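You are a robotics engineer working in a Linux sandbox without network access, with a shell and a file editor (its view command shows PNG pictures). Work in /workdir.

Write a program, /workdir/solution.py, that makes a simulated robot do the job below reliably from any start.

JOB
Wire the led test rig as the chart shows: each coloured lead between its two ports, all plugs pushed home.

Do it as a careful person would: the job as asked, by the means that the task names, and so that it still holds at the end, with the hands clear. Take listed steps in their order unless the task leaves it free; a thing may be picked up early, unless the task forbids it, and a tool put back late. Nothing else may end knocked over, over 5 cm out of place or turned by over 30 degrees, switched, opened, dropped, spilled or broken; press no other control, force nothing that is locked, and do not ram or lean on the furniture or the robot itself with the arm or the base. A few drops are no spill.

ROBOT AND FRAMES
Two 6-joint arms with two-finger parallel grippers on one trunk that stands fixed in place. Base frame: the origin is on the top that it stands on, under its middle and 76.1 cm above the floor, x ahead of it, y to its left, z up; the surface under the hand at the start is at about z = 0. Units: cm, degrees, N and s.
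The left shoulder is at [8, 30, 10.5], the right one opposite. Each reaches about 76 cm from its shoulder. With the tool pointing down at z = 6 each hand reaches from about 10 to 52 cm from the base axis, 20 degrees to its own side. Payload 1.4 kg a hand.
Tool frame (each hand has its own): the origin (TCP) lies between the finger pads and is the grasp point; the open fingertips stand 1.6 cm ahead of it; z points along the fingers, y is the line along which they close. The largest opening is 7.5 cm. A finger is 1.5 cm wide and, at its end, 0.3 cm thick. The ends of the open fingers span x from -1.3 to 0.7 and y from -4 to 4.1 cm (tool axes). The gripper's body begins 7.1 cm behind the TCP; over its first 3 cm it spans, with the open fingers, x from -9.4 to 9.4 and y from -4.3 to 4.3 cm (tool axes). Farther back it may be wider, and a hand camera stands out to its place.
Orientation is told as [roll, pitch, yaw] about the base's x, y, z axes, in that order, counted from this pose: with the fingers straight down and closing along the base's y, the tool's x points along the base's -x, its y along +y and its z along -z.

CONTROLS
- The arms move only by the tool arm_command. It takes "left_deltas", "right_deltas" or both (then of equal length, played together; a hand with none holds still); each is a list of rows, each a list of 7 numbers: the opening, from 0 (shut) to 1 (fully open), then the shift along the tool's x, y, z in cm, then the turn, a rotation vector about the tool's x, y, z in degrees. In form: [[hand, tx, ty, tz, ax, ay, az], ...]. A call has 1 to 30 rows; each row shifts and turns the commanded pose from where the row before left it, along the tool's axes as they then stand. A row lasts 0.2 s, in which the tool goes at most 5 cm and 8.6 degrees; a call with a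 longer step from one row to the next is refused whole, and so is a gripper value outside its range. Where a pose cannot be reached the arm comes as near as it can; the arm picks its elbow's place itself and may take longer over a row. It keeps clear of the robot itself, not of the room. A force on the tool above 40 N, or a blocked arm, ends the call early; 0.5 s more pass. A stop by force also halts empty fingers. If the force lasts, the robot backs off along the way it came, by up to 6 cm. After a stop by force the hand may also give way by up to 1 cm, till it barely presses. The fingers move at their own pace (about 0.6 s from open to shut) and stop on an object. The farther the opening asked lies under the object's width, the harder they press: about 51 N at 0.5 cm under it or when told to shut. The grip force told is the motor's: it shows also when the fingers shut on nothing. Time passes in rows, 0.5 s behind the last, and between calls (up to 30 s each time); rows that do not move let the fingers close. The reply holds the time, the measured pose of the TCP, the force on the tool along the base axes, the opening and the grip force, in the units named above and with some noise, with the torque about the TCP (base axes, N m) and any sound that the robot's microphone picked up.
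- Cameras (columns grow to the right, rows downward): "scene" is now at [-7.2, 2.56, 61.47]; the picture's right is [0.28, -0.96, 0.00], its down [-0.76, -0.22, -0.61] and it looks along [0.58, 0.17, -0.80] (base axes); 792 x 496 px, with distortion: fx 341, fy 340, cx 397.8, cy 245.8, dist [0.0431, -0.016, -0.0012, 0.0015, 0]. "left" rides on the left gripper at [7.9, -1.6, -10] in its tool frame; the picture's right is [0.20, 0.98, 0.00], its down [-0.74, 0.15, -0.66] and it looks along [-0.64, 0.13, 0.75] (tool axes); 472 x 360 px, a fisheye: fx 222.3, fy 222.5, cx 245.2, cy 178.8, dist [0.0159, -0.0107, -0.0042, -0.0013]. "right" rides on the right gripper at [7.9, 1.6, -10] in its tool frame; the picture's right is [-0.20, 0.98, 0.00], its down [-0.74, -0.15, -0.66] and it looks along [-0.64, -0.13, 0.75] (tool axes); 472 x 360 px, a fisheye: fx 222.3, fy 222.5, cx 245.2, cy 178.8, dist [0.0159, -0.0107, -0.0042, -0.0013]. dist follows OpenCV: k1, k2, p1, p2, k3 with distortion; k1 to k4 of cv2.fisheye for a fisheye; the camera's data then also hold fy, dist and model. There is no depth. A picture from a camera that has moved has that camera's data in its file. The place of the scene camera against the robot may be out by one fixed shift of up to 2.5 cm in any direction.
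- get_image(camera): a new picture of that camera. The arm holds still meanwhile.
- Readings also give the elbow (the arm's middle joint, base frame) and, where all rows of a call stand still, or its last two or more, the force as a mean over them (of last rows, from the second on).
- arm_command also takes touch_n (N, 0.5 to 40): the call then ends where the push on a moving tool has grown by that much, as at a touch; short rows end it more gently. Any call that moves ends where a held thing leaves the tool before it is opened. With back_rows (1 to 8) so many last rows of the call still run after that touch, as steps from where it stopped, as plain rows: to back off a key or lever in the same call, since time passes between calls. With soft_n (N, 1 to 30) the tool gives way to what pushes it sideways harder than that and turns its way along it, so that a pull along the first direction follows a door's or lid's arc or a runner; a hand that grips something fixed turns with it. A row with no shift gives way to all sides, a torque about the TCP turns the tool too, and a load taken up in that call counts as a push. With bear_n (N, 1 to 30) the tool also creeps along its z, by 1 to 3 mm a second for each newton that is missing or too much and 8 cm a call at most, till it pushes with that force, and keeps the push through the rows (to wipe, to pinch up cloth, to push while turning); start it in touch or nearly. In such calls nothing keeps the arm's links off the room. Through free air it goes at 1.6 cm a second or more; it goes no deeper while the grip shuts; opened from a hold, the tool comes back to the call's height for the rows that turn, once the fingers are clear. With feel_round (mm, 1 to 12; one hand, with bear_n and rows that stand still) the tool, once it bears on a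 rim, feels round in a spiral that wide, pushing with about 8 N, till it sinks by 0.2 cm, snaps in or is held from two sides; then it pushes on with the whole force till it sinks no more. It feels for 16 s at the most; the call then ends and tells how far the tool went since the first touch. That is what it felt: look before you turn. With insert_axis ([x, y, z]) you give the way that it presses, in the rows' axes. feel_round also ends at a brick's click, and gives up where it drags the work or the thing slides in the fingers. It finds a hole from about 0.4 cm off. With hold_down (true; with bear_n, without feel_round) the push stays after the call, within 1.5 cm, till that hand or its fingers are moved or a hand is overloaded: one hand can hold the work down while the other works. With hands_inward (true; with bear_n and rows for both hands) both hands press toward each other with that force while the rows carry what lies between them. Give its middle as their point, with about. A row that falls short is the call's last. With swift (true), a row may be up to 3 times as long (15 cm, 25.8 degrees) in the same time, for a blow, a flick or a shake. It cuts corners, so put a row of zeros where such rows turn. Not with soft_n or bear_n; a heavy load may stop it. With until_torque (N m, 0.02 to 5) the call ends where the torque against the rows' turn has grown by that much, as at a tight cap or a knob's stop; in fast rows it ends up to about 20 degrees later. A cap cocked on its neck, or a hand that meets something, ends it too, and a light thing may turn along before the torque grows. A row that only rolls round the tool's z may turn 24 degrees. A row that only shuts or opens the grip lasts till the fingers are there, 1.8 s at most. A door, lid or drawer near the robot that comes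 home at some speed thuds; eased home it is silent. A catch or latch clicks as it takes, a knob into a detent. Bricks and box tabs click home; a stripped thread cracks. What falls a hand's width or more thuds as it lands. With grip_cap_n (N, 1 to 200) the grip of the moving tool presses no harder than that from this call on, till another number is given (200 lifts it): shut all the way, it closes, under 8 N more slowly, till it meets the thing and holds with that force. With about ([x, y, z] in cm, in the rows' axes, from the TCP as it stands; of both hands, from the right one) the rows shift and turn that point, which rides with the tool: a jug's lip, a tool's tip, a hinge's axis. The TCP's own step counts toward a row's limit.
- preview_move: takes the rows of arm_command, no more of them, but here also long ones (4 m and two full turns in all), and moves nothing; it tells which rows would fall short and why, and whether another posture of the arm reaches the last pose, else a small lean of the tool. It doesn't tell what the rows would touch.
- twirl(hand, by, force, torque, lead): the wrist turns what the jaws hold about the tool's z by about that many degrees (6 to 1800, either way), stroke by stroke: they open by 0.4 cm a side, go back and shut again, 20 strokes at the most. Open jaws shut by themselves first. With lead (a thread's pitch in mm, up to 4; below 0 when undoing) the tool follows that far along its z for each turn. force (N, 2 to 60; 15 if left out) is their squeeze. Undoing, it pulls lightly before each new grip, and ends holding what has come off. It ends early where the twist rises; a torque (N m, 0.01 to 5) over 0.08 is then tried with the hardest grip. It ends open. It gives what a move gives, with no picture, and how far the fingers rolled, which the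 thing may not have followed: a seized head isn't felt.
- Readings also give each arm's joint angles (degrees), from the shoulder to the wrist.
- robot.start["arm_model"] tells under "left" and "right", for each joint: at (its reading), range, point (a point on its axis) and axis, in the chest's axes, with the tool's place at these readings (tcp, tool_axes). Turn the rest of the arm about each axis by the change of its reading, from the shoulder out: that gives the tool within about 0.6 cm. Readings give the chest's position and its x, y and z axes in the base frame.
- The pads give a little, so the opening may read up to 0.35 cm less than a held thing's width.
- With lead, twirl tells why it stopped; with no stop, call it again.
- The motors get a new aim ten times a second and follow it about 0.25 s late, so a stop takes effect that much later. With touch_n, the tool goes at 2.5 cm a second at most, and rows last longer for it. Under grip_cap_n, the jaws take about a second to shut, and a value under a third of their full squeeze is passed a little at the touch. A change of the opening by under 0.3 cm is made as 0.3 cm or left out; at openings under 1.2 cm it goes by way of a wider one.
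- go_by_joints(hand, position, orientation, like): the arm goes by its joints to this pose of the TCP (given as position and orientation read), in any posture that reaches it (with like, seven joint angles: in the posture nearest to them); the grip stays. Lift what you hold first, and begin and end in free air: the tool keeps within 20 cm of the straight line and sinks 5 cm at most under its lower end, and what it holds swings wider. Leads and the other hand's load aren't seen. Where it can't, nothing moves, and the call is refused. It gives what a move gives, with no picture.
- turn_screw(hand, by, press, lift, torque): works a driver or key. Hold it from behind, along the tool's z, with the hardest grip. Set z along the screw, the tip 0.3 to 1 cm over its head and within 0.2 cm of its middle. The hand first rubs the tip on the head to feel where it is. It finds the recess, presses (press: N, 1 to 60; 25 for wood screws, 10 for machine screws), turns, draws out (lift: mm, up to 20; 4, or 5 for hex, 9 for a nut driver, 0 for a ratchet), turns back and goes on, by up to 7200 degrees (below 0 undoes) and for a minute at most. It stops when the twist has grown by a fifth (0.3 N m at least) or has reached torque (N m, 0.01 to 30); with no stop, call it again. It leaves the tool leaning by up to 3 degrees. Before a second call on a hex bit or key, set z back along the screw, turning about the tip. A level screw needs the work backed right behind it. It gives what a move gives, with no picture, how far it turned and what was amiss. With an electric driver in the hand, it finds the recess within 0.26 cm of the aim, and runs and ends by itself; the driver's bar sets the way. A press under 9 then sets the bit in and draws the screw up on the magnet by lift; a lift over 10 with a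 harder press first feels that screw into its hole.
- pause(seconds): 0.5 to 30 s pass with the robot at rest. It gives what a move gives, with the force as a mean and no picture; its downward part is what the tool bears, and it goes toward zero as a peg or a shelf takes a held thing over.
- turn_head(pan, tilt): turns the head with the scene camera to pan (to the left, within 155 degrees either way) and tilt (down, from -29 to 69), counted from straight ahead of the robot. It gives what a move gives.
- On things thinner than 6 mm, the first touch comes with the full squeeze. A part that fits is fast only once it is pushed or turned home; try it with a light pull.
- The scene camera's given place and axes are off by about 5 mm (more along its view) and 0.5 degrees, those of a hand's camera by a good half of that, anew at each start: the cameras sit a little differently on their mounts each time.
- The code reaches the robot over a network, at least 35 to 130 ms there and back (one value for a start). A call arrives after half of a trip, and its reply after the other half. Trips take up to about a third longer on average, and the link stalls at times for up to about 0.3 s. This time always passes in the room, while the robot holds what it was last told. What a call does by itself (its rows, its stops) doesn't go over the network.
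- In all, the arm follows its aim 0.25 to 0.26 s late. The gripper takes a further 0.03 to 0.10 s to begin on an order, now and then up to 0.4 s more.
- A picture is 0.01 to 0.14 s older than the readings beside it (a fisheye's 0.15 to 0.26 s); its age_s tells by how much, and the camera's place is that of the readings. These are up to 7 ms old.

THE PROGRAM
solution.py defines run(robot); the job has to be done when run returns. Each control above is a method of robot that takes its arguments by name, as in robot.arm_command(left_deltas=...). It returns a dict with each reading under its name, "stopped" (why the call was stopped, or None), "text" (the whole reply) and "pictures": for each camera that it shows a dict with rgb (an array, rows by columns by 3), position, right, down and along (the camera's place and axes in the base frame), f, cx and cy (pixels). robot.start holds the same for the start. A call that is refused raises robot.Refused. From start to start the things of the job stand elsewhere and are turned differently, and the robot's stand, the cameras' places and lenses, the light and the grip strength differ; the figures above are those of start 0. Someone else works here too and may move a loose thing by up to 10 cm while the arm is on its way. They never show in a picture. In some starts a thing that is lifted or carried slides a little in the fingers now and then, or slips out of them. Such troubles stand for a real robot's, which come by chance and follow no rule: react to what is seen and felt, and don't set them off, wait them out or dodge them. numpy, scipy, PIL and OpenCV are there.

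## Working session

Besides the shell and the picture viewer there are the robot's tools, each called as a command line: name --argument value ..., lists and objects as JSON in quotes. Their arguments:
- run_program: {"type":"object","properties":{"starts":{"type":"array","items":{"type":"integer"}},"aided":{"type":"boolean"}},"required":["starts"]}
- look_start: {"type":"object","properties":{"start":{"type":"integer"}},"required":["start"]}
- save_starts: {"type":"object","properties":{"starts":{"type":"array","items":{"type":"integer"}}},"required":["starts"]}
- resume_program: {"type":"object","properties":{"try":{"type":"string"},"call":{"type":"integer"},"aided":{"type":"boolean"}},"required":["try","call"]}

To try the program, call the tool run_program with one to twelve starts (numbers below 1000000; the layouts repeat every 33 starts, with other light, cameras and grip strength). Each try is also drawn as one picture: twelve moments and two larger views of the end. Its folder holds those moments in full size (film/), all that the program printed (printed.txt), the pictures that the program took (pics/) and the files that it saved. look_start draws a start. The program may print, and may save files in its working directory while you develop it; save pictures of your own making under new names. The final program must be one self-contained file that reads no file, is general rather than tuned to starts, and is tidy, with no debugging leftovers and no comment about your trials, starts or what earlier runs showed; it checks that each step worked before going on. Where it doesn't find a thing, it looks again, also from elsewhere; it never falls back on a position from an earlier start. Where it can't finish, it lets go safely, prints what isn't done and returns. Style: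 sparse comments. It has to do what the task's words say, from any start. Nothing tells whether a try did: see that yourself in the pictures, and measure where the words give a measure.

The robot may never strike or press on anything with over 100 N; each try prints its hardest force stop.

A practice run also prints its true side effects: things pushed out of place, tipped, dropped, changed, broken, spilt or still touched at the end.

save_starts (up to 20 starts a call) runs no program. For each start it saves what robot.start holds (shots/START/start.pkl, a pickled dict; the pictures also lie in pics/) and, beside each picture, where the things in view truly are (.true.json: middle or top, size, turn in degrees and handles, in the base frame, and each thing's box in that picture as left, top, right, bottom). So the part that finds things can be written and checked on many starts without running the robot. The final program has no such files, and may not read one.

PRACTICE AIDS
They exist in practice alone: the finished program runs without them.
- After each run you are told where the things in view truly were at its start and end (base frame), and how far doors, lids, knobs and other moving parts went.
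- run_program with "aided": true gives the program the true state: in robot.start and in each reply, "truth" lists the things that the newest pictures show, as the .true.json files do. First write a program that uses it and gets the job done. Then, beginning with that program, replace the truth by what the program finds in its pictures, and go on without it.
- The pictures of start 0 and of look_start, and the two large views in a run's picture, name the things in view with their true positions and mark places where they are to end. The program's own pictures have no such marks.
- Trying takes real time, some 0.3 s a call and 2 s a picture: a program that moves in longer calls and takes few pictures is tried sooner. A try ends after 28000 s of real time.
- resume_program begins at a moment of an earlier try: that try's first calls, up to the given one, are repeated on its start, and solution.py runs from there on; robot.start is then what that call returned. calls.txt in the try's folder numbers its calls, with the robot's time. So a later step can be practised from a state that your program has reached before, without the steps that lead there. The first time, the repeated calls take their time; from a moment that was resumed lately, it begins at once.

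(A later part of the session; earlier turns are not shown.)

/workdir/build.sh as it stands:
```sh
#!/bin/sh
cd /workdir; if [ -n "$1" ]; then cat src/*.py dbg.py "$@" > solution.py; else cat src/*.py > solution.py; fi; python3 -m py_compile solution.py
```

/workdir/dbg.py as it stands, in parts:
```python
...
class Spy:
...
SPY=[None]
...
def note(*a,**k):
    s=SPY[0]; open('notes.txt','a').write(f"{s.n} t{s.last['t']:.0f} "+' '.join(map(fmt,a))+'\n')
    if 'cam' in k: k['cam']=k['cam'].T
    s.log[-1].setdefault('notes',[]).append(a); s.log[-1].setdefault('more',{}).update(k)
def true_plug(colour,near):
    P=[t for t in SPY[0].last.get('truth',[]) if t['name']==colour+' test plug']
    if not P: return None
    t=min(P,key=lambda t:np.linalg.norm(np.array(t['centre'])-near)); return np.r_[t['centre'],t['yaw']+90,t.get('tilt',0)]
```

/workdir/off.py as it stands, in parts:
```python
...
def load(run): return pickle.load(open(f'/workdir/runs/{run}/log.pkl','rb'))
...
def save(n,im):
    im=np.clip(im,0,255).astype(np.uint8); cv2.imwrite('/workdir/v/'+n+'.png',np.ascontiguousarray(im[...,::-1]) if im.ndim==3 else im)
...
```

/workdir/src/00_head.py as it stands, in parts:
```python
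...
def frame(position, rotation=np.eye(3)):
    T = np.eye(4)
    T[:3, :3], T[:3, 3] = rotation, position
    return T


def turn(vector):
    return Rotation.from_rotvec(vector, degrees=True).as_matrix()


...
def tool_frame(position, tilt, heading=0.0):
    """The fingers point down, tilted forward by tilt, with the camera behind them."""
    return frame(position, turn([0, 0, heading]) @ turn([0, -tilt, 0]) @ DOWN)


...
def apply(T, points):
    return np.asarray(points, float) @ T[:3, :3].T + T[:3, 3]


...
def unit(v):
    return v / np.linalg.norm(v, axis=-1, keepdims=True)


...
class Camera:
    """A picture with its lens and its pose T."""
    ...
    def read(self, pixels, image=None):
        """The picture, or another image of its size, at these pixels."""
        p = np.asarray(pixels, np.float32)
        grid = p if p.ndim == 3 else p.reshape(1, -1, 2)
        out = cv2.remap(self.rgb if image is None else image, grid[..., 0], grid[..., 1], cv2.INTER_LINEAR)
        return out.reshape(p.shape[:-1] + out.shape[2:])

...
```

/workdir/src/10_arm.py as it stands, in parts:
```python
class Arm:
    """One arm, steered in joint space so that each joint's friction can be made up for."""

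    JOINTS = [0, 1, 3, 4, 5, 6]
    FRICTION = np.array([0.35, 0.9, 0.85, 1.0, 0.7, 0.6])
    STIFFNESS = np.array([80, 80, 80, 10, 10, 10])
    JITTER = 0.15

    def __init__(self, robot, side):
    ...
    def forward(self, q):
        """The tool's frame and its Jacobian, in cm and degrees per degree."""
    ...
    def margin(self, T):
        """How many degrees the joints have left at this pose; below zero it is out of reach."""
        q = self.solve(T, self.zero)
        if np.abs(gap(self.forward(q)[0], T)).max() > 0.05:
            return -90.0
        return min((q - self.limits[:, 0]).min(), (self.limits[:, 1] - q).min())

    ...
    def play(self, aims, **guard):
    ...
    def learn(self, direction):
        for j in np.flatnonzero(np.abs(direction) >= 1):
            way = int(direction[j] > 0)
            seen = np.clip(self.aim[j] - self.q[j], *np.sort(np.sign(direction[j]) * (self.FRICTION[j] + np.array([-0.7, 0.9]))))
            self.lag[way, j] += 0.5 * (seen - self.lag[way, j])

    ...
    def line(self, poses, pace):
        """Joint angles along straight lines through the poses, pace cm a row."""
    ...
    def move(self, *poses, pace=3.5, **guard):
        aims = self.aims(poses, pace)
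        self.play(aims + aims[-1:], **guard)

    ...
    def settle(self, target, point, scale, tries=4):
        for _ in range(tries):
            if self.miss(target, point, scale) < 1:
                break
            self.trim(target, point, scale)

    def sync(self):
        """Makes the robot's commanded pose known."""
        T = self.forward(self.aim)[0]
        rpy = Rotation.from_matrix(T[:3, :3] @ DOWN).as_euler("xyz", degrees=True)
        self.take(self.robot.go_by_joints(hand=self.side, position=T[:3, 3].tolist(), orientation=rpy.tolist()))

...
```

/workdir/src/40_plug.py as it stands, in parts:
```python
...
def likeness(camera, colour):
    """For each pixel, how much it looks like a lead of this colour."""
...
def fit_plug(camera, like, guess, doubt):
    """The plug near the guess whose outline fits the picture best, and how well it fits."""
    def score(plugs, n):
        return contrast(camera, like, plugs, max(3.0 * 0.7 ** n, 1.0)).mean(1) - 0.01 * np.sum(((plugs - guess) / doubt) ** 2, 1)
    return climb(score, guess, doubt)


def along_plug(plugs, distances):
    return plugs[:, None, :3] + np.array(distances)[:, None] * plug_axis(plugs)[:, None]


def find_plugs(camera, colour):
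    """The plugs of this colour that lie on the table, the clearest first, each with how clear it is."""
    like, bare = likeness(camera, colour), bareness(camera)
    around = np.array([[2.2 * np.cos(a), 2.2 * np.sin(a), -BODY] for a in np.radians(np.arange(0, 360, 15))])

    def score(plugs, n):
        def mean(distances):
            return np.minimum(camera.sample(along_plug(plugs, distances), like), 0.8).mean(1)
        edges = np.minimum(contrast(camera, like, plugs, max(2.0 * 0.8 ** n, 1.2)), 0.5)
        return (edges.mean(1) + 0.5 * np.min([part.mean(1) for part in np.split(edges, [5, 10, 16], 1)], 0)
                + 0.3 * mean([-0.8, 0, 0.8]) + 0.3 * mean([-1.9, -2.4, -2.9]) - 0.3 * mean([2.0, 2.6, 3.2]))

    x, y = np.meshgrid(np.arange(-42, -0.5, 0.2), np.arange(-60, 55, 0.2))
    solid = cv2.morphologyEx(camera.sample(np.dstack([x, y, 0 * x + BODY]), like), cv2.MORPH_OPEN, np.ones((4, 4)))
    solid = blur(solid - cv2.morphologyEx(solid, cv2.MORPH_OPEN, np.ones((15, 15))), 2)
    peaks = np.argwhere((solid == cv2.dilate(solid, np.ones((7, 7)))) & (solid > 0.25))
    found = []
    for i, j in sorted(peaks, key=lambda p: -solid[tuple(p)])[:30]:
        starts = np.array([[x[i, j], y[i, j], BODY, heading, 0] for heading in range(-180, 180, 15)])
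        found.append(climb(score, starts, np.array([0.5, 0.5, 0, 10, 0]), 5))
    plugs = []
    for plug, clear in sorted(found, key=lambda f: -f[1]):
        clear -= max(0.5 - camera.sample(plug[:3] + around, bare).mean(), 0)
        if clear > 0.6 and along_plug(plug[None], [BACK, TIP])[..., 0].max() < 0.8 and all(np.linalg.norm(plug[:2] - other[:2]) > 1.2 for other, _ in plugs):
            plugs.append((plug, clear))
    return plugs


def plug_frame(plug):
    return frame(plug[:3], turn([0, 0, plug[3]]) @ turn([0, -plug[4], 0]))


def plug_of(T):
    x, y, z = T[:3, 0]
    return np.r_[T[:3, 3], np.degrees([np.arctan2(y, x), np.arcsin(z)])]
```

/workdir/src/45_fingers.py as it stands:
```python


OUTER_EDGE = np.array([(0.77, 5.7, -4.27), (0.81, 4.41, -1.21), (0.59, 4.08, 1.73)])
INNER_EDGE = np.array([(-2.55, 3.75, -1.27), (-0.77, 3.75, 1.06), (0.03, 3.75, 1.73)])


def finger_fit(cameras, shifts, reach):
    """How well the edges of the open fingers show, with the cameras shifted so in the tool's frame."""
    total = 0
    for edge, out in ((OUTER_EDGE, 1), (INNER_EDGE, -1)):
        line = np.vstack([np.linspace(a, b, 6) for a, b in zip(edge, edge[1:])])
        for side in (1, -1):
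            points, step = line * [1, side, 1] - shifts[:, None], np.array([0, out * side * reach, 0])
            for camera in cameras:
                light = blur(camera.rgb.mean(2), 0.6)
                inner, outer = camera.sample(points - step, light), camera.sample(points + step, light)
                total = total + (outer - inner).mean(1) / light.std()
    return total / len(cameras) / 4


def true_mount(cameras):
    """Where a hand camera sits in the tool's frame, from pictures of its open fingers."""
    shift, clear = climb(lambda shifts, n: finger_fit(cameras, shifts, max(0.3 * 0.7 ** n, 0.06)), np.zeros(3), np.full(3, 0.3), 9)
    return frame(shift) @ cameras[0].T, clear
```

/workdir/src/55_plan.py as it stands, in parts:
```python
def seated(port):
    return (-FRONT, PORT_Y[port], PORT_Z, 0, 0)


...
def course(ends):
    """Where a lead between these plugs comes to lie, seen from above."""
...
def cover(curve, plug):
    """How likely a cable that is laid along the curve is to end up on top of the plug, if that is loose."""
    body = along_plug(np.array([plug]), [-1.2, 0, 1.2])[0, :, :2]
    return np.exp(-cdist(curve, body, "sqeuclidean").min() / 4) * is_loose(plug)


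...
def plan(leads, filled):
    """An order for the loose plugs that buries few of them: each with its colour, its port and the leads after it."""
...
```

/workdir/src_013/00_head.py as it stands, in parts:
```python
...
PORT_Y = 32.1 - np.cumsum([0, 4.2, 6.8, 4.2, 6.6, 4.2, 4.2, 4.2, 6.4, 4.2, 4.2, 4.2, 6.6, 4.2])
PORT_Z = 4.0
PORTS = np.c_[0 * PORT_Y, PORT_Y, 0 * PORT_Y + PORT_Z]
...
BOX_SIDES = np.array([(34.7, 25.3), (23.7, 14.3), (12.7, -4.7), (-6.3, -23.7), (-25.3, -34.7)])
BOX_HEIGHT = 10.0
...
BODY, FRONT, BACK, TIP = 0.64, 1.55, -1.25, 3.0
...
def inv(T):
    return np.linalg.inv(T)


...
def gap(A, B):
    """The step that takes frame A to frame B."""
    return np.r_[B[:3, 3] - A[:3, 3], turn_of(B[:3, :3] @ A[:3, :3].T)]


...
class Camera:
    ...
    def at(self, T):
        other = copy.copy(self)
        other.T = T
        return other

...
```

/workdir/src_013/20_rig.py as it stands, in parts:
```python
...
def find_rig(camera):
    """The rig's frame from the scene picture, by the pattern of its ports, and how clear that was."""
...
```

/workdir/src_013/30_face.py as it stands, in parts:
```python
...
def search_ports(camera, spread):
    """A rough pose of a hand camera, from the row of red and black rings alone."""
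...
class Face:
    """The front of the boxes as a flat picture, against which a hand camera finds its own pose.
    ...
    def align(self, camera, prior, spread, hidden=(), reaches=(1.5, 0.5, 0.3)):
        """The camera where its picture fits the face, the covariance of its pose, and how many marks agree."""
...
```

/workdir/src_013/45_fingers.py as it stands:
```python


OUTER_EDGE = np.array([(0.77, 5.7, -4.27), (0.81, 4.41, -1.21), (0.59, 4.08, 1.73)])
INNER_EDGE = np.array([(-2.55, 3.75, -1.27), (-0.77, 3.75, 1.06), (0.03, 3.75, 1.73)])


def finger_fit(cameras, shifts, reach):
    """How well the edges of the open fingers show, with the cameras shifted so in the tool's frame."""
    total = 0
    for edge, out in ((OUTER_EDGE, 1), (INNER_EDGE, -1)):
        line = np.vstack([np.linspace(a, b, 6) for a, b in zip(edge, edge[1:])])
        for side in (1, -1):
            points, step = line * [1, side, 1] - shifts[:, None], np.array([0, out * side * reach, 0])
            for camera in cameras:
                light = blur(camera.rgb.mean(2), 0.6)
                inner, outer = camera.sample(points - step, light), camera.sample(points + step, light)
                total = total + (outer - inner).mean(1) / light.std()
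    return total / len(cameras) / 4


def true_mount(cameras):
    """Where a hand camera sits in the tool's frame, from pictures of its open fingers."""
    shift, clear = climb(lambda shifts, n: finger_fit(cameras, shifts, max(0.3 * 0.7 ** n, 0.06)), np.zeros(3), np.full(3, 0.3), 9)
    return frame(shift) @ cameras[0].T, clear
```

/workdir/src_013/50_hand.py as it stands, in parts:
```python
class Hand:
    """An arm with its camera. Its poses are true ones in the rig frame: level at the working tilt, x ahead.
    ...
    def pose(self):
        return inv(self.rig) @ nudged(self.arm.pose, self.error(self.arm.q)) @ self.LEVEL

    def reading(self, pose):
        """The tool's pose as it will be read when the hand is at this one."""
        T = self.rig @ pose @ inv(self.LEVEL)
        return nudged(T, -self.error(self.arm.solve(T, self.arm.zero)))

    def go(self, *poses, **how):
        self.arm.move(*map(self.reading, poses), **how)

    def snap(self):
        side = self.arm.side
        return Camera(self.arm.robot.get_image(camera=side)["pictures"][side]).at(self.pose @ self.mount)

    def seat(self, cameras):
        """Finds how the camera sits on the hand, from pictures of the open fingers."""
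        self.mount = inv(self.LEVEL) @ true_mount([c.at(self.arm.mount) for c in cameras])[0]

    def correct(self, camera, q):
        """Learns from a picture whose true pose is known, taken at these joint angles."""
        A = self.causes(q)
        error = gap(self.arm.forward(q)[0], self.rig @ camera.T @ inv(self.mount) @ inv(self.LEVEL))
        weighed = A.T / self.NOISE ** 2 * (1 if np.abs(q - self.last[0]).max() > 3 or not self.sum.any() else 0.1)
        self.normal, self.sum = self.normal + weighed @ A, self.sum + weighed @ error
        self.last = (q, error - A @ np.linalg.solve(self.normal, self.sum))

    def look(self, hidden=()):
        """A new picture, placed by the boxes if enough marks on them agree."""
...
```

```bash
cd /workdir && python3 - <<'E'
p='src/40_plug.py'; s=open(p).read()
s=s.replace('''        if clear > 0.6 and along_plug(plug[None], [BACK, TIP])[..., 0].max() < 0.8 and all(np.linalg.norm(plug[:2] - other[:2]) > 1.2 for other, _ in plugs):
            plugs.append((plug, clear))
    return plugs
''','''        if clear > 0.6 and along_plug(plug[None], [BACK, TIP])[..., 0].max() < 0.8 and all(np.linalg.norm(plug[:2] - other[:2]) > 1.2 for other, _ in plugs):
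            plugs.append((plug, clear))
    return sorted(plugs, key=lambda f: -f[1])
''').replace("np.arange(-42, -0.5, 0.2), np.arange(-60, 55, 0.2)","np.arange(-31, -0.5, 0.2), np.arange(-52, 52, 0.2)")
open(p,'w').write(s)
p='src/50_hand.py'; s=open(p).read()
s=s.replace('''    def snap(self):''','''    def reaches(self, *poses):
        return min(self.arm.margin(self.reading(pose)) for pose in poses)

    def hides(self, eye, point):
        """Whether the gripper, its camera or the shoulder stands on the line from the eye to the point."""
        parts = np.vstack([apply(self.pose @ inv(self.LEVEL), [[0, 0, -2], [0, 0, -9], [5, 0, -9], [9, 0, -10]]),
                           apply(inv(self.rig), self.arm.points[1] * [1, 1, 0.6])]) - eye
        sizes = np.array([3, 6, 4, 4, 12])
        return np.any((np.linalg.norm(np.cross(parts, unit(point - eye)), axis=1) < sizes) & (np.linalg.norm(parts, axis=1) > 2 * sizes))

    def snap(self):''')
open(p,'w').write(s)
p='src/45_fingers.py'; s=open(p).read()
s=s.replace('''

def finger_fit''','''OPENING = 2.4
HAND_LINES = np.array([[(-0.8, 1.5, 1.1), (-5.4, 1.8, -5)], [(-0.8, 0, 1.1), (-5.4, 0, -5)], [(0.6, 1.5, 1.7), (0.8, 1.9, -1.2)],
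                       [(0.8, 1.9, -1.2), (0.8, 4.3, -7.1)], [(-9.4, 4.3, -7.1), (9.4, 4.3, -7.1)]])
HAND_POINTS = np.vstack([np.linspace(a, b, 15) * [1, side, 1] for a, b in HAND_LINES for side in (1, -1)])


def clearance(tool, filled):
    """How much room the gripper leaves to the boxes and to the plugs in them, on its way down to this pose."""
    x, y, z = apply(tool, HAND_POINTS).T
    room = np.max([-x, z - BOX_HEIGHT, np.abs(y) - BOX_SIDES.max()], 0)
    for port in filled:
        room = np.minimum(room, np.maximum(np.hypot(np.minimum(x + 3.1, 0), y - PORT_Y[port]), z - PORT_Z) - BODY)
    return room.min()


def finger_fit''',1)
open(p,'w').write(s)
E
cat > src/60_job.py <<'E'


class Job:
    GRIP = np.array([1.05, 0, -1.08, 0, 0])
    FINE = np.array([0.3, 0.06, 0.1, 2.0, 1.5, 1.5])
    HOME = TIP - FRONT - 0.05
    SNAG = 14

    def __init__(self, robot):
        self.robot, self.face, self.filled = Link(robot), Face(), set()
        self.arms = [Arm(self.robot, side) for side in ("left", "right")]
        self.shifts = dict.fromkeys(CHART, 0)

    def park(self, arm):
        arm.opening = 0
        arm.move(tool_frame([27, arm.sign * 36, 18], 40))
        arm.sync()

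    def scene(self):
        return Camera(self.robot.get_image(camera="scene")["pictures"]["scene"])

    def survey(self):
        for arm in self.arms:
            arm.move(tool_frame([39, arm.sign * 29.5, 16], 8), tool_frame([34, arm.sign * 31, 18], 20), tool_frame([27, arm.sign * 36, 18], 40))
            arm.sync()
        self.robot.turn_head(pan=0, tilt=50)
        camera = self.scene()
        rig = find_rig(camera)[0]
        camera = camera.at(inv(rig) @ camera.T)
        self.eye = self.face.align(camera, camera.T, np.array([1.5, 1.5, 1.5, 0.4, 0.4, 0.4]))[0].T
        self.hands, cameras = [Hand(arm, rig, self.face) for arm in self.arms], []
        spread = np.array([1.5, 1.2, 1.2, 3.5, 3, 3])
        for hand in self.hands:
            views = []
            for y in (8, 25):
                hand.go(frame([-8, hand.arm.sign * y, 12.5], turn([0, -20, 0])))
                guess = hand.snap()
                camera, _, marks = self.face.align(search_ports(guess, spread), guess.T, spread, reaches=(0.6, 0.4, 0.3))
                views.append((camera, hand.arm.q))
            hand.seat([camera for camera, _ in views])
            for camera, q in views:
                hand.correct(camera, q)
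                cameras.append(camera)
            self.park(hand.arm)
        self.face.learn(cameras)

    def leads(self):
        """The ends of every lead, as far as they are in their ports or show on the table."""
        camera, leads = self.scene().at(self.eye), {}
        for colour, ports in CHART.items():
            ends = [seated(port) for port in ports if port in self.filled]
            if len(ends) < 2:
                found = [f for f in find_plugs(camera, colour) if not any(hand.hides(camera.T[:3, 3], f[0][:3]) for hand in self.hands)]
                note("loose", colour, *[np.r_[p[[0, 1, 3]], c] for p, c in found[:3]], cam=camera)
                ends += [tuple(plug) for plug, _ in found]
            if ends:
                leads[colour] = tuple(ends[:2])
        return leads

    def over(self, plug, height, back=0, skew=0):
        """The hand's pose with its fingertips this high over the table, back from the plug's middle and turned against it."""
        heading = turn([0, 0, plug[3]])
        return frame(np.r_[plug[:2], BODY + height] - back * heading[:, 0], turn([0, 0, skew]) @ heading) @ inv(plug_frame(self.GRIP))

    def at_port(self, port, grip, depth, z=0):
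        return frame(PORTS[port] + [depth - TIP, 0, z]) @ inv(plug_frame(grip))

    def miss(self, hand, port, grip):
        return apply(hand.pose @ plug_frame(grip), [TIP, 0, 0]) - PORTS[port]

    def grasp_for(self, plug, goal):
        """The hand that takes the plug, how far back and how skew; at the cable only where the body can't be had."""
        ways = sorted(itertools.product((0, 0.6, 2.2, 3.2), (0, 20, -20, 45, -45)), key=lambda way: way[0] + abs(way[1]) / 25)
        for goals in ([goal], []):
            for back, skew in ways:
                low = self.over(plug, 0, back, skew)
                if (back > 1 or abs(skew) < 30) and clearance(low @ inv(Hand.LEVEL), self.filled) > 0.3:
                    ease = [hand.reaches(low, frame([0, 0, 10]) @ low, *goals) for hand in self.hands]
                    if max(ease) > 3:
                        return self.hands[int(np.argmax(ease))], back, skew
        return None

    def pick(self, hand, colour, plug, back, skew):
        """Takes the plug and tells how it lies in the hand. The fingers come down shut, so that no cable gets between them."""
        arm, plug = hand.arm, np.array(plug)
        hand.go(self.over(plug, 11, back, skew), self.over(plug, 6, back, skew))
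        for height, doubt in ((2.2, [0.6, 0.6, 0.1, 6, 1]), (1.5, [0.3, 0.3, 0.1, 3, 1])):
            camera = hand.look(self.filled)
            plug, clear = fit_plug(camera, likeness(camera, colour), plug, np.array(doubt))
            note("pick", colour, height, plug, clear, hand.marks, back, skew, cam=camera, plug=plug)
            if clear < 0.12:
                return None
            low = self.over(plug, height, back, skew)
            x, y = apply(low, [0.7, 0, 0])[:2]
            beside = min([y - PORT_Y[port] for port in self.filled] + [np.inf], key=abs)
            if height > 2 and abs(beside) < 2.1 and x > -11:
                aside = np.sign(beside) * 2.1 - beside
                hand.go(frame([0, aside, 3.8]) @ low, frame([0, aside, -0.3]) @ low, low, pace=2)
            else:
                hand.go(low, pace=2)
        arm.settle(hand.reading(low), np.zeros(3), np.array([0.3, 0.12, 0.3, 3, 3, 2]), 2)
        arm.grip(OPENING)
        hand.go(self.over(plug, -0.2, back, skew), pace=0.7)
        note("down", colour, plug_of(inv(hand.pose) @ plug_frame(plug)), arm.force, arm.stopped)
        arm.grip(0)
        camera = hand.look(self.filled)
        grip = plug_of(inv(hand.pose) @ plug_frame(plug)) * [1, 0, 1, 0, 0]
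        note("shut", colour, grip, arm.width, arm.stopped, cam=camera, mount=hand.mount)
        return grip if (0.15 < arm.width < 1.3 if back > 1 else self.holds(hand)) else None

    def holds(self, hand):
        return 1.0 < hand.arm.width < 1.3

    def carry(self, hand, *poses):
        """Stops where the lead catches on something."""
        hand.go(*poses, pace=2.5, touch_n=self.SNAG)
        note("carry", hand.arm.stopped, hand.arm.width, hand.arm.force)
        return not hand.arm.stopped

    def lifted(self, hand):
        here = hand.pose
        return here @ frame([-1, 0, 0.3]), here @ frame([-2, 0, 1.5]), frame([0, 0, 6.5]) @ here @ frame([-2, 0, 0])

    def leave(self, hand):
        if hand.arm.opening < OPENING:
            hand.arm.grip(OPENING)
        here = hand.pose
        hand.go(here @ frame([-0.5, 0, 2.5]), frame([0, 0, 13.5 - here[2, 3]]) @ here @ frame([-1.5, 0, 0]), pace=2)
        self.park(hand.arm)

    def put(self, hand, spot, grip):
        low = plug_frame(np.array(spot)) @ inv(plug_frame(grip))
        self.carry(hand, frame([0, 0, max(hand.pose[2, 3] - low[2, 3], 2)]) @ low, low)

    def find_hole(self, hand, colour, port, grip):
        """Sets the pin on the ring above the hole and presses on, so that it slides down till it drops in."""
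        arm, tip = hand.arm, apply(hand.LEVEL @ plug_frame(grip), [TIP, 0, 0])

        def say(tag, **more):
            P = hand.pose @ plug_frame(grip)
            note(tag, colour, port, self.miss(hand, port, grip), plug_of(P)[3:], "true", true_plug(colour, apply(hand.rig, P[:3, 3])), "F", arm.force, hand.marks, **more)
        self.say = say

        for above, sway in ((0.35, 0), (0.35, 0.25), (0.6, 0.45), (0.1, 0.45)):
            start = self.at_port(port, grip, -0.8, above)
            hand.look(self.filled | {port})
            hand.go(start, pace=1)
            for _ in range(3):
                say("aim", cam=hand.look(self.filled | {port}), mount=hand.mount, grip=grip)
                if np.all(np.abs(self.miss(hand, port, grip) - [-0.8, 0, above]) < [0.4, 0.1, 0.15]):
                    break
                arm.settle(hand.reading(self.at_port(port, grip, -0.8, above)), tip, self.FINE, 2)
            aims = np.array(arm.aims([hand.reading(self.at_port(port, grip, self.HOME, above))], 0.06 if sway else 0.2))
            if sway:
                swing = np.where(np.arange(len(aims) - 3) % 6 < 3, 1.0, -1.0)
                aims[:-3, 4] += swing * (arm.FRICTION[4] + 0.3 + np.degrees(sway / 17)) - (aims[-1, 4] - arm.line([hand.reading(self.at_port(port, grip, self.HOME, above))], 9)[-1, 4])
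            arm.play([*aims, aims[-1]])
            say("swept")
            depth, y, z = self.miss(hand, port, grip)
            if not self.holds(hand):
                return False
            if depth > 0.4 and abs(y) < 0.5 and abs(z) < 0.6:
                return True
            hand.go(frame([-1.5, 0, 0]) @ hand.pose, self.at_port(port, grip, -1.8), pace=1)
        return False

    def push(self, hand, port, grip):
        """Pushes ever harder along the port's axis, till the plug is heard to snap home."""
        arm, tip = hand.arm, apply(hand.LEVEL @ plug_frame(grip), [TIP, 0, 0])
        snaps, start = self.robot.sounds.count("snap"), self.miss(hand, port, grip)
        path = arm.aims([hand.reading(self.at_port(port, grip, self.HOME))], 3)[-1]
        strain = arm.strain(tip, hand.rig[:3, 0])
        for force in (6, 12, 17, 22, 27, 32):
            arm.play([path + force * strain] * 2)
            self.say("push%d" % force)
            note("lead", gap(arm.pose, arm.forward(arm.aim)[0]), arm.stopped, self.robot.sounds.count("snap") > snaps)
            if self.robot.sounds.count("snap") > snaps or np.abs(self.miss(hand, port, grip) - start)[1:].max() > 1:
                break
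        arm.play(list(np.linspace(arm.aim, arm.q, 4)[1:]))
        self.say("eased")
        return self.robot.sounds.count("snap") > snaps

    def lane(self, colour, plug, leads, steps=()):
        """A place near the plug where it can wait, clear of the cables that lie there before its turn comes."""
        curves = [course(ends) for other, ends in leads.items() if other != colour]
        curves += [course((end,))[:8] for end in leads[colour] if end != plug]
        for other, moved, _, after in steps:
            if (other, moved[1]) == (colour, plug[1]):
                break
            curves.append(course(after[other])[:12 if other == colour else None])
        return min([(-7, y, BODY, 0, 0) for y in np.clip(plug[1] + np.arange(-9, 9.1, 0.5), -38, 38)],
                   key=lambda spot: sum(cover(curve, spot) for curve in curves) + 0.02 * abs(spot[1] - plug[1])
                   + sum(0.4 * ((PORT_Y[port] - spot[1]) * (PORT_Y[port] - plug[1]) < 0) for port in self.filled))

    def shift(self, colour, plug, spot):
        note("shift", colour, np.array(plug), np.array(spot))
        self.shifts[colour] += 1
        grasp = self.grasp_for(plug, self.over(spot, 0))
        if grasp:
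            hand = grasp[0]
            grip = self.pick(hand, colour, plug, *grasp[1:])
            if grip is not None and self.carry(hand, *self.lifted(hand)[:2]):
                self.put(hand, spot, grip)
            self.leave(hand)

    def wire(self, colour, plug, port, leads, steps):
        note("wire", colour, np.array(plug), port)
        goal = self.at_port(port, self.GRIP, self.HOME)
        grasp = self.grasp_for(plug, goal)
        if grasp is None:
            note("no grasp")
            return
        hand, back, skew = grasp
        if back > 1 or hand.reaches(goal) < 3:
            toward = np.clip(PORT_Y[port] - plug[1], -8, 8) * (hand.reaches(goal) < 3)
            return self.shift(colour, plug, self.lane(colour, (plug[0], plug[1] + toward, *plug[2:]), leads, steps))
        grip = self.pick(hand, colour, plug, back, skew)
        if grip is not None:
            lifted = self.lifted(hand)
            if not self.carry(hand, *lifted, self.at_port(port, grip, -2, 3.5), self.at_port(port, grip, -2, 0.3)):
                if self.holds(hand):
                    hand.go(frame([0, 0, lifted[-1][2, 3] - hand.pose[2, 3]]) @ hand.pose, *lifted[::-1], pace=2)
            elif self.find_hole(hand, colour, port, grip) and self.push(hand, port, grip):
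                self.filled.add(port)
            elif self.holds(hand):
                hand.go(frame([-2.5, 0, 0]) @ hand.pose, pace=1)
                self.put(hand, self.lane(colour, (-7, PORT_Y[port], BODY, 0, 0), leads), grip)
        self.leave(hand)

    def step(self):
        leads = self.leads()
        steps = plan(leads, self.filled)
        if not steps:
            return False
        colour, plug, port, after = steps[0]
        curve = course(after[colour])
        threats = [(cover(curve[:12 if other == colour else None], end), other, end)
                   for other, ends in leads.items() for end in ends if end != plug and self.shifts[other] < 3]
        threat, other, end = max(threats, default=(0, None, None))
        if threat > 0.4:
            self.shift(other, end, self.lane(other, end, leads, steps))
        else:
            self.wire(colour, plug, port, leads, steps)
        return True
E
cat > e10.py <<'E'
def run(robot):
    robot=Spy(robot); SPY[0]=robot
    try:
        job=Job(robot); job.survey()
        for n in range(24):
            if len(job.filled)==14 or not job.step(): break
            note('filled',len(job.filled),job.robot.sounds.count('pop'))
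        job.scene(); print(n,sorted(set(range(14))-job.filled),'pops',job.robot.sounds.count('pop'))
    finally: robot.save()
E
./build.sh e10.py && python3 - <<'E'
from off import *
S,L=load('013_start0')
print(clearance(Job.over(Job,np.array([-3,0,.64,0,0]),0)@inv(Hand.LEVEL),set()),clearance(Job.over(Job,np.array([-3,0,.64,0,0]),0)@inv(Hand.LEVEL),{6}),clearance(Job.over(Job,np.array([-3,-.2,.64,0,0]),0,2.2)@inv(Hand.LEVEL),{6}),clearance(Job.over(Job,np.array([-3,1.9,.64,0,0]),0)@inv(Hand.LEVEL),{5,7}),clearance(Job.over(Job,np.array([-3,0,.64,50,0]),0)@inv(Hand.LEVEL),set()))
print(course((seated(3),))[:8])
E
```

```text
2.441662515644377 -0.34714285714285154 1.2859436553462067 1.8671428571428543 0.669572603094585
[[ -1.55  16.9 ]
 [ -3.85  16.9 ]
 [ -5.64  16.9 ]
 [ -7.29  16.9 ]
 [ -8.82  16.9 ]
 [-10.23  16.9 ]
 [-11.5   16.9 ]
 [-12.65  16.9 ]]
```

run_program --starts '[0,7,13,30,18,21]' --aided true

```text
start 0: the program crashed; ended at 0 s after 0 calls; force stops 0; side effects: none; picture: runs/014_start0/film.png
truly, at the start (base frame, cm): black test lead middle [26.9, 41.1, 0.3]; black test plug middle [37.4, 39.5, 0.6], turned -111.0 degrees; black test plug middle [35.8, 35.2, 0.6], turned -111.0 degrees; red test lead middle [22.6, 32.8, 0.3]; red test plug middle [32.8, 29.9, 0.6], turned -119.0 degrees; red test plug middle [30.5, 25.9, 0.6], turned -119.0 degrees; orange test lead middle [25.4, 22.3, 0.3]; orange test plug middle [35.8, 20.0, 0.6], turned -116.0 degrees; orange test plug middle [33.8, 15.8, 0.6], turned -116.0 degrees; blue test lead middle [27.4, 13.3, 0.3]; blue test plug middle [37.5, 10.1, 0.6], turned -120.0 degrees; blue test plug middle [35.2, 6.1, 0.6], turned -120.0 degrees; yellow test lead middle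 [23.3, 3.3, 0.3]; yellow test plug middle [33.5, 0.6, 0.6], turned -117.0 degrees; yellow test plug middle [31.4, -3.5, 0.6], turned -117.0 degrees; green test lead middle [30.1, -7.0, 0.3]
truly, at the end (base frame, cm): black test lead middle [26.9, 41.1, 0.3]; black test plug middle [37.4, 39.5, 0.6], turned -111.0 degrees; black test plug middle [35.8, 35.2, 0.6], turned -111.0 degrees; red test lead middle [22.6, 32.8, 0.3]; red test plug middle [32.8, 29.9, 0.6], turned -119.0 degrees; red test plug middle [30.5, 25.9, 0.6], turned -119.0 degrees; orange test lead middle [25.4, 22.3, 0.3]; orange test plug middle [35.8, 20.0, 0.6], turned -116.0 degrees; orange test plug middle [33.8, 15.8, 0.6], turned -116.0 degrees; blue test lead middle [27.4, 13.3, 0.3]; blue test plug middle [37.5, 10.1, 0.6], turned -120.0 degrees; blue test plug middle [35.2, 6.1, 0.6], turned -120.0 degrees; yellow test lead middle [23.3, 3.3, 0.3]; yellow test plug middle [33.5, 0.6, 0.6], turned -117.0 degrees; yellow test plug middle [31.4, -3.5, 0.6], turned -117.0 degrees; green test lead middle [30.1, -7.0, 0.3]
Traceback (most recent call last):
  File "solution.py", line 972, in run
    job=Job(robot); job.survey()
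  File "solution.py", line 711, in __init__
    self.robot, self.face, self.filled = Link(robot), Face(), set()
                                         ^^^^
NameError: name 'Link' is not defined

start 7: the program crashed; ended at 0 s after 0 calls; force stops 0; side effects: none; picture: runs/014_start7/film.png
truly, at the start (base frame, cm): black test lead middle [29.6, 23.1, 0.3]; black test plug middle [39.9, 25.8, 0.6], turned -87.0 degrees; black test plug middle [40.1, 21.2, 0.6], turned -87.0 degrees; red test lead middle [24.4, 6.8, 0.3]; red test plug middle [31.2, 14.7, 0.6], turned -59.0 degrees; red test plug middle [34.1, 11.1, 0.6], turned -54.0 degrees; orange test lead middle [22.5, 3.1, 0.4]; orange test plug middle [32.8, 5.2, 0.7], turned -90.0 degrees; orange test plug middle [33.0, 0.5, 0.6], turned -93.0 degrees; blue test lead middle [27.8, -7.1, 0.3]; blue test plug middle [38.0, -5.7, 0.6], turned -87.0 degrees; blue test plug middle [38.3, -10.3, 0.6], turned -87.0 degrees; yellow test lead middle [16.5, -10.2, 0.3]; yellow test plug middle [26.4, -6.5, 0.7], turned -83.0 degrees; yellow test plug middle [27.0, -11.1, 0.6], turned -83.0 degrees; green test lead middle [19.2, -22.9, 0.3]
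truly, at the end (base frame, cm): black test lead middle [29.6, 23.1, 0.3]; black test plug middle [39.9, 25.8, 0.6], turned -87.0 degrees; black test plug middle [40.1, 21.2, 0.6], turned -87.0 degrees; red test lead middle [24.4, 6.8, 0.3]; red test plug middle [31.2, 14.7, 0.6], turned -59.0 degrees; red test plug middle [34.1, 11.1, 0.6], turned -54.0 degrees; orange test lead middle [22.5, 3.1, 0.4]; orange test plug middle [32.8, 5.2, 0.7], turned -90.0 degrees; orange test plug middle [33.0, 0.5, 0.6], turned -93.0 degrees; blue test lead middle [27.8, -7.1, 0.3]; blue test plug middle [38.0, -5.7, 0.6], turned -87.0 degrees; blue test plug middle [38.3, -10.3, 0.6], turned -87.0 degrees; yellow test lead middle [16.5, -10.2, 0.3]; yellow test plug middle [26.4, -6.5, 0.7], turned -83.0 degrees; yellow test plug middle [27.0, -11.1, 0.6], turned -83.0 degrees; green test lead middle [19.2, -22.9, 0.3]
Traceback (most recent call last):
  File "solution.py", line 972, in run
    job=Job(robot); job.survey()
  File "solution.py", line 711, in __init__
    self.robot, self.face, self.filled = Link(robot), Face(), set()
                                         ^^^^
NameError: name 'Link' is not defined

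start 13: the program crashed; ended at 0 s after 0 calls; force stops 0; side effects: none; picture: runs/014_start13/film.png
truly, at the start (base frame, cm): black test lead middle [26.4, 34.1, 0.3]; black test plug middle [37.0, 34.2, 0.6], turned -102.0 degrees; black test plug middle [36.1, 29.7, 0.6], turned -102.0 degrees; red test lead middle [23.4, 21.5, 0.3]; red test plug middle [33.7, 24.1, 0.6], turned -88.0 degrees; red test plug middle [33.8, 19.5, 0.6], turned -88.0 degrees; orange test lead middle [21.9, 15.0, 0.3]; orange test plug middle [32.5, 14.7, 0.6], turned -104.0 degrees; orange test plug middle [31.4, 10.3, 0.6], turned -104.0 degrees; blue test lead middle [25.4, 2.7, 0.3]; blue test plug middle [35.9, 4.4, 0.6], turned -93.0 degrees; blue test plug middle [35.6, -0.2, 0.6], turned -93.0 degrees; yellow test lead middle [19.9, -8.0, 0.3]; yellow test plug middle [30.4, -4.6, 0.6], turned -79.0 degrees; yellow test plug middle [29.8, -9.1, 0.6], turned -82.0 degrees; green test lead middle [22.4, -15.9, 0.3]
truly, at the end (base frame, cm): black test lead middle [26.4, 34.1, 0.3]; black test plug middle [37.0, 34.2, 0.6], turned -102.0 degrees; black test plug middle [36.1, 29.7, 0.6], turned -102.0 degrees; red test lead middle [23.4, 21.5, 0.3]; red test plug middle [33.7, 24.1, 0.6], turned -88.0 degrees; red test plug middle [33.8, 19.5, 0.6], turned -88.0 degrees; orange test lead middle [21.9, 15.0, 0.3]; orange test plug middle [32.5, 14.7, 0.6], turned -104.0 degrees; orange test plug middle [31.4, 10.3, 0.6], turned -104.0 degrees; blue test lead middle [25.4, 2.7, 0.3]; blue test plug middle [35.9, 4.4, 0.6], turned -93.0 degrees; blue test plug middle [35.6, -0.2, 0.6], turned -93.0 degrees; yellow test lead middle [19.9,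 -8.0, 0.3]; yellow test plug middle [30.4, -4.6, 0.6], turned -79.0 degrees; yellow test plug middle [29.8, -9.1, 0.6], turned -82.0 degrees; green test lead middle [22.4, -15.9, 0.3]
Traceback (most recent call last):
  File "solution.py", line 972, in run
    job=Job(robot); job.survey()
  File "solution.py", line 711, in __init__
    self.robot, self.face, self.filled = Link(robot), Face(), set()
                                         ^^^^
NameError: name 'Link' is not defined

start 30: the program crashed; ended at 0 s after 0 calls; force stops 0; side effects: none; picture: runs/014_start30/film.png
truly, at the start (base frame, cm): black test lead middle [22.3, 24.7, 0.3]; black test plug middle [31.2, 30.5, 0.6], turned -69.0 degrees; black test plug middle [32.8, 26.2, 0.6], turned -69.0 degrees; red test lead middle [21.7, 15.4, 0.3]; red test plug middle [30.3, 21.4, 0.6], turned -68.0 degrees; red test plug middle [32.1, 17.2, 0.6], turned -68.0 degrees; orange test lead middle [28.0, 6.7, 0.3]; orange test plug middle [37.1, 12.0, 0.6], turned -72.0 degrees; orange test plug middle [38.5, 7.7, 0.6], turned -72.0 degrees; blue test lead middle [23.3, -3.6, 0.5]; blue test plug middle [32.3, 0.5, 0.6], turned -80.0 degrees; blue test plug middle [34.4, -2.7, 0.6], turned -77.0 degrees; yellow test lead middle [22.7, -7.8, 0.3]; yellow test plug middle [34.2, -9.9, 0.6], turned -108.0 degrees; yellow test plug middle [30.3, -13.4, 0.6], turned -104.0 degrees; green test lead middle [19.5, -23.3, 0.3]
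truly, at the end (base frame, cm): black test lead middle [22.3, 24.7, 0.3]; black test plug middle [31.2, 30.5, 0.6], turned -69.0 degrees; black test plug middle [32.8, 26.2, 0.6], turned -69.0 degrees; red test lead middle [21.7, 15.4, 0.3]; red test plug middle [30.3, 21.4, 0.6], turned -68.0 degrees; red test plug middle [32.1, 17.2, 0.6], turned -68.0 degrees; orange test lead middle [28.0, 6.7, 0.3]; orange test plug middle [37.1, 12.0, 0.6], turned -72.0 degrees; orange test plug middle [38.5, 7.7, 0.6], turned -72.0 degrees; blue test lead middle [23.3, -3.6, 0.5]; blue test plug middle [32.3, 0.5, 0.6], turned -80.0 degrees; blue test plug middle [34.4, -2.7, 0.6], turned -77.0 degrees; yellow test lead middle [22.7, -7.8, 0.3]; yellow test plug middle [34.2, -9.9, 0.6], turned -108.0 degrees; yellow test plug middle [30.3, -13.4, 0.6], turned -104.0 degrees; green test lead middle [19.5, -23.3, 0.3]
Traceback (most recent call last):
  File "solution.py", line 972, in run
    job=Job(robot); job.survey()
  File "solution.py", line 711, in __init__
    self.robot, self.face, self.filled = Link(robot), Face(), set()
                                         ^^^^
NameError: name 'Link' is not defined

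start 18: the program crashed; ended at 0 s after 0 calls; force stops 0; side effects: none; picture: runs/014_start18/film.png
truly, at the start (base frame, cm): black test lead middle [26.9, 30.0, 0.6]; black test plug middle [28.5, 40.6, 0.7], turned -23.0 degrees; black test plug middle [35.4, 37.5, 0.7], turned -39.0 degrees; red test lead middle [28.0, 29.7, 0.3]; red test plug middle [38.7, 27.7, 0.6], turned -111.0 degrees; red test plug middle [36.3, 23.8, 0.6], turned -109.0 degrees; orange test lead middle [26.9, 19.5, 0.3]; orange test plug middle [37.3, 17.2, 0.6], turned -116.0 degrees; orange test plug middle [35.3, 13.0, 0.6], turned -116.0 degrees; blue test lead middle [28.1, 1.6, 0.3]; blue test plug middle [37.3, 6.9, 0.6], turned -73.0 degrees; blue test plug middle [38.6, 2.5, 0.6], turned -73.0 degrees; yellow test lead middle [28.2, -7.9, 0.3]; yellow test plug middle [37.6, -3.2, 0.6], turned -76.0 degrees; yellow test plug middle [38.8, -7.6, 0.6], turned -76.0 degrees; green test lead middle [18.3, -18.5, 0.3]
truly, at the end (base frame, cm): black test lead middle [26.9, 30.0, 0.6]; black test plug middle [28.5, 40.6, 0.7], turned -23.0 degrees; black test plug middle [35.4, 37.5, 0.7], turned -39.0 degrees; red test lead middle [28.0, 29.7, 0.3]; red test plug middle [38.7, 27.7, 0.6], turned -111.0 degrees; red test plug middle [36.3, 23.8, 0.6], turned -109.0 degrees; orange test lead middle [26.9, 19.5, 0.3]; orange test plug middle [37.3, 17.2, 0.6], turned -116.0 degrees; orange test plug middle [35.3, 13.0, 0.6], turned -116.0 degrees; blue test lead middle [28.1, 1.6, 0.3]; blue test plug middle [37.3, 6.9, 0.6], turned -73.0 degrees; blue test plug middle [38.6, 2.5, 0.6], turned -73.0 degrees; yellow test lead middle [28.2, -7.9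, 0.3]; yellow test plug middle [37.6, -3.2, 0.6], turned -76.0 degrees; yellow test plug middle [38.8, -7.6, 0.6], turned -76.0 degrees; green test lead middle [18.3, -18.5, 0.3]
Traceback (most recent call last):
  File "solution.py", line 972, in run
    job=Job(robot); job.survey()
  File "solution.py", line 711, in __init__
    self.robot, self.face, self.filled = Link(robot), Face(), set()
                                         ^^^^
NameError: name 'Link' is not defined

start 21: the program crashed; ended at 0 s after 0 calls; force stops 0; side effects: none; picture: runs/014_start21/film.png
truly, at the start (base frame, cm): black test lead middle [29.2, 21.7, 0.3]; black test plug middle [37.7, 28.1, 0.6], turned -65.0 degrees; black test plug middle [39.6, 23.9, 0.6], turned -65.0 degrees; red test lead middle [27.0, 13.1, 0.3]; red test plug middle [36.5, 17.8, 0.6], turned -77.0 degrees; red test plug middle [37.6, 13.3, 0.6], turned -77.0 degrees; orange test lead middle [28.2, 4.0, 0.3]; orange test plug middle [38.5, 6.6, 0.6], turned -89.0 degrees; orange test plug middle [38.6, 2.0, 0.6], turned -89.0 degrees; blue test lead middle [23.4, -4.1, 0.3]; blue test plug middle [33.7, -1.5, 0.6], turned -88.0 degrees; blue test plug middle [33.8, -6.1, 0.6], turned -88.0 degrees; yellow test lead middle [22.7, -11.7, 0.5]; yellow test plug middle [32.8, -14.3, 0.8], turned 79.0 degrees; yellow test plug middle [30.6, -17.6, 0.6], turned 48.0 degrees; green test lead middle [24.8, -24.1, 0.3]
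truly, at the end (base frame, cm): black test lead middle [29.2, 21.7, 0.3]; black test plug middle [37.7, 28.1, 0.6], turned -65.0 degrees; black test plug middle [39.6, 23.9, 0.6], turned -65.0 degrees; red test lead middle [27.0, 13.1, 0.3]; red test plug middle [36.5, 17.8, 0.6], turned -77.0 degrees; red test plug middle [37.6, 13.3, 0.6], turned -77.0 degrees; orange test lead middle [28.2, 4.0, 0.3]; orange test plug middle [38.5, 6.6, 0.6], turned -89.0 degrees; orange test plug middle [38.6, 2.0, 0.6], turned -89.0 degrees; blue test lead middle [23.4, -4.1, 0.3]; blue test plug middle [33.7, -1.5, 0.6], turned -88.0 degrees; blue test plug middle [33.8, -6.1, 0.6], turned -88.0 degrees; yellow test lead middle [22.7, -11.7, 0.5]; yellow test plug middle [32.8, -14.3, 0.8], turned 79.0 degrees; yellow test plug middle [30.6, -17.6, 0.6], turned 48.0 degrees; green test lead middle [24.8, -24.1, 0.3]
Traceback (most recent call last):
  File "solution.py", line 972, in run
    job=Job(robot); job.survey()
  File "solution.py", line 711, in __init__
    self.robot, self.face, self.filled = Link(robot), Face(), set()
                                         ^^^^
NameError: name 'Link' is not defined
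```

```bash
cd /workdir && python3 - <<'E'
p='src/10_arm.py'; s=open(p).read()
s=s.replace('''class Arm:''','''class Link:
    """Passes calls on to the robot and keeps what its microphone has heard."""

    def __init__(self, robot):
        self.robot, self.start, self.sounds = robot, robot.start, []

    def __getattr__(self, name):
        def call(**arguments):
            reply = getattr(self.robot, name)(**arguments)
            self.sounds += [sound for sound in ("snap", "pop") if sound in str(reply.get("heard"))]
            return reply
        return call


class Arm:''',1)
open(p,'w').write(s)
E
cat > lint.py <<'E'
import ast,builtins,symtable,re
src=open('/workdir/solution.py').read(); top=symtable.symtable(src,'s','exec')
known={s.get_name() for s in top.get_symbols() if s.is_assigned() or s.is_imported() or s.is_namespace()}|set(dir(builtins))
def walk(t):
    for s in t.get_symbols():
        if s.is_global() and s.is_referenced() and s.get_name() not in known: print('undefined',s.get_name(),'in',t.get_name())
    for c in t.get_children(): walk(c)
walk(top)
tree=ast.parse(src); have={n.name for n in ast.walk(tree) if isinstance(n,ast.FunctionDef)}|{n.attr for n in ast.walk(tree) if isinstance(n,ast.Attribute) and isinstance(n.ctx,ast.Store)}|{n.id for n in ast.walk(tree) if isinstance(n,ast.Name) and isinstance(n.ctx,ast.Store)}
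for n in ast.walk(tree):
    if isinstance(n,ast.Attribute) and isinstance(n.value,ast.Name) and n.value.id in('self','hand','arm','job','camera') and n.attr not in have: print('no attr',n.attr,n.lineno)
used={n.id for n in ast.walk(tree) if isinstance(n,ast.Name) and isinstance(n.ctx,ast.Load)}|{n.attr for n in ast.walk(tree) if isinstance(n,ast.Attribute) and isinstance(n.ctx,ast.Load)}
print('unused:',sorted(k for k in (known-set(dir(builtins)))|{n.name for n in ast.walk(tree) if isinstance(n,ast.FunctionDef)} if k not in used and not k.startswith('__')))
E
echo 'python3 lint.py' >> build.sh; ./build.sh e10.py; grep -n "guard" src/10_arm.py
cat > mock.py <<'E'
# dry run: recorded replies for the survey, then an ideal arm with stale pictures
import pickle,runpy,os,sys,numpy as np
from scipy.spatial.transform import Rotation
S,L=pickle.load(open('/workdir/runs/'+sys.argv[1]+'/log.pkl','rb'))
os.makedirs('/tmp/mock',exist_ok=True); os.chdir('/tmp/mock'); open('notes.txt','w')
G=runpy.run_path('/workdir/solution.py')
class R:
    start=S; Refused=Exception
    def __init__(s): s.i=0
    def __getattr__(s,name):
        def f(**kw):
            for j in range(s.i,len(L)):
                if L[j]['name']==name and L[j]['kw'].get('camera')==kw.get('camera') and (name!='arm_command' or list(L[j]['kw'])[0]==list(kw)[0]):
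                    if name!='go_by_joints' or j==s.i: s.i=j+1
                    else: j=max(k for k in range(s.i) if 'left_position' in L[k]['r'])
                    return dict(L[j]['r'],text='')
            raise SystemExit('log used up')
        return f
G['run'](R())
E
timeout 500 python3 mock.py 013_start7 2>&1 | tail -5; cut -c1-140 /tmp/mock/notes.txt | head -30
```

```text
unused: ['run', 'time']
90:    def play(self, aims, **guard):
94:            reply = self.robot.arm_command(**{self.side + "_deltas": rows[first:first + 30]}, **guard)
136:    def move(self, *poses, pace=3.5, **guard):
138:        self.play(aims + aims[-1:], **guard)
log used up
```

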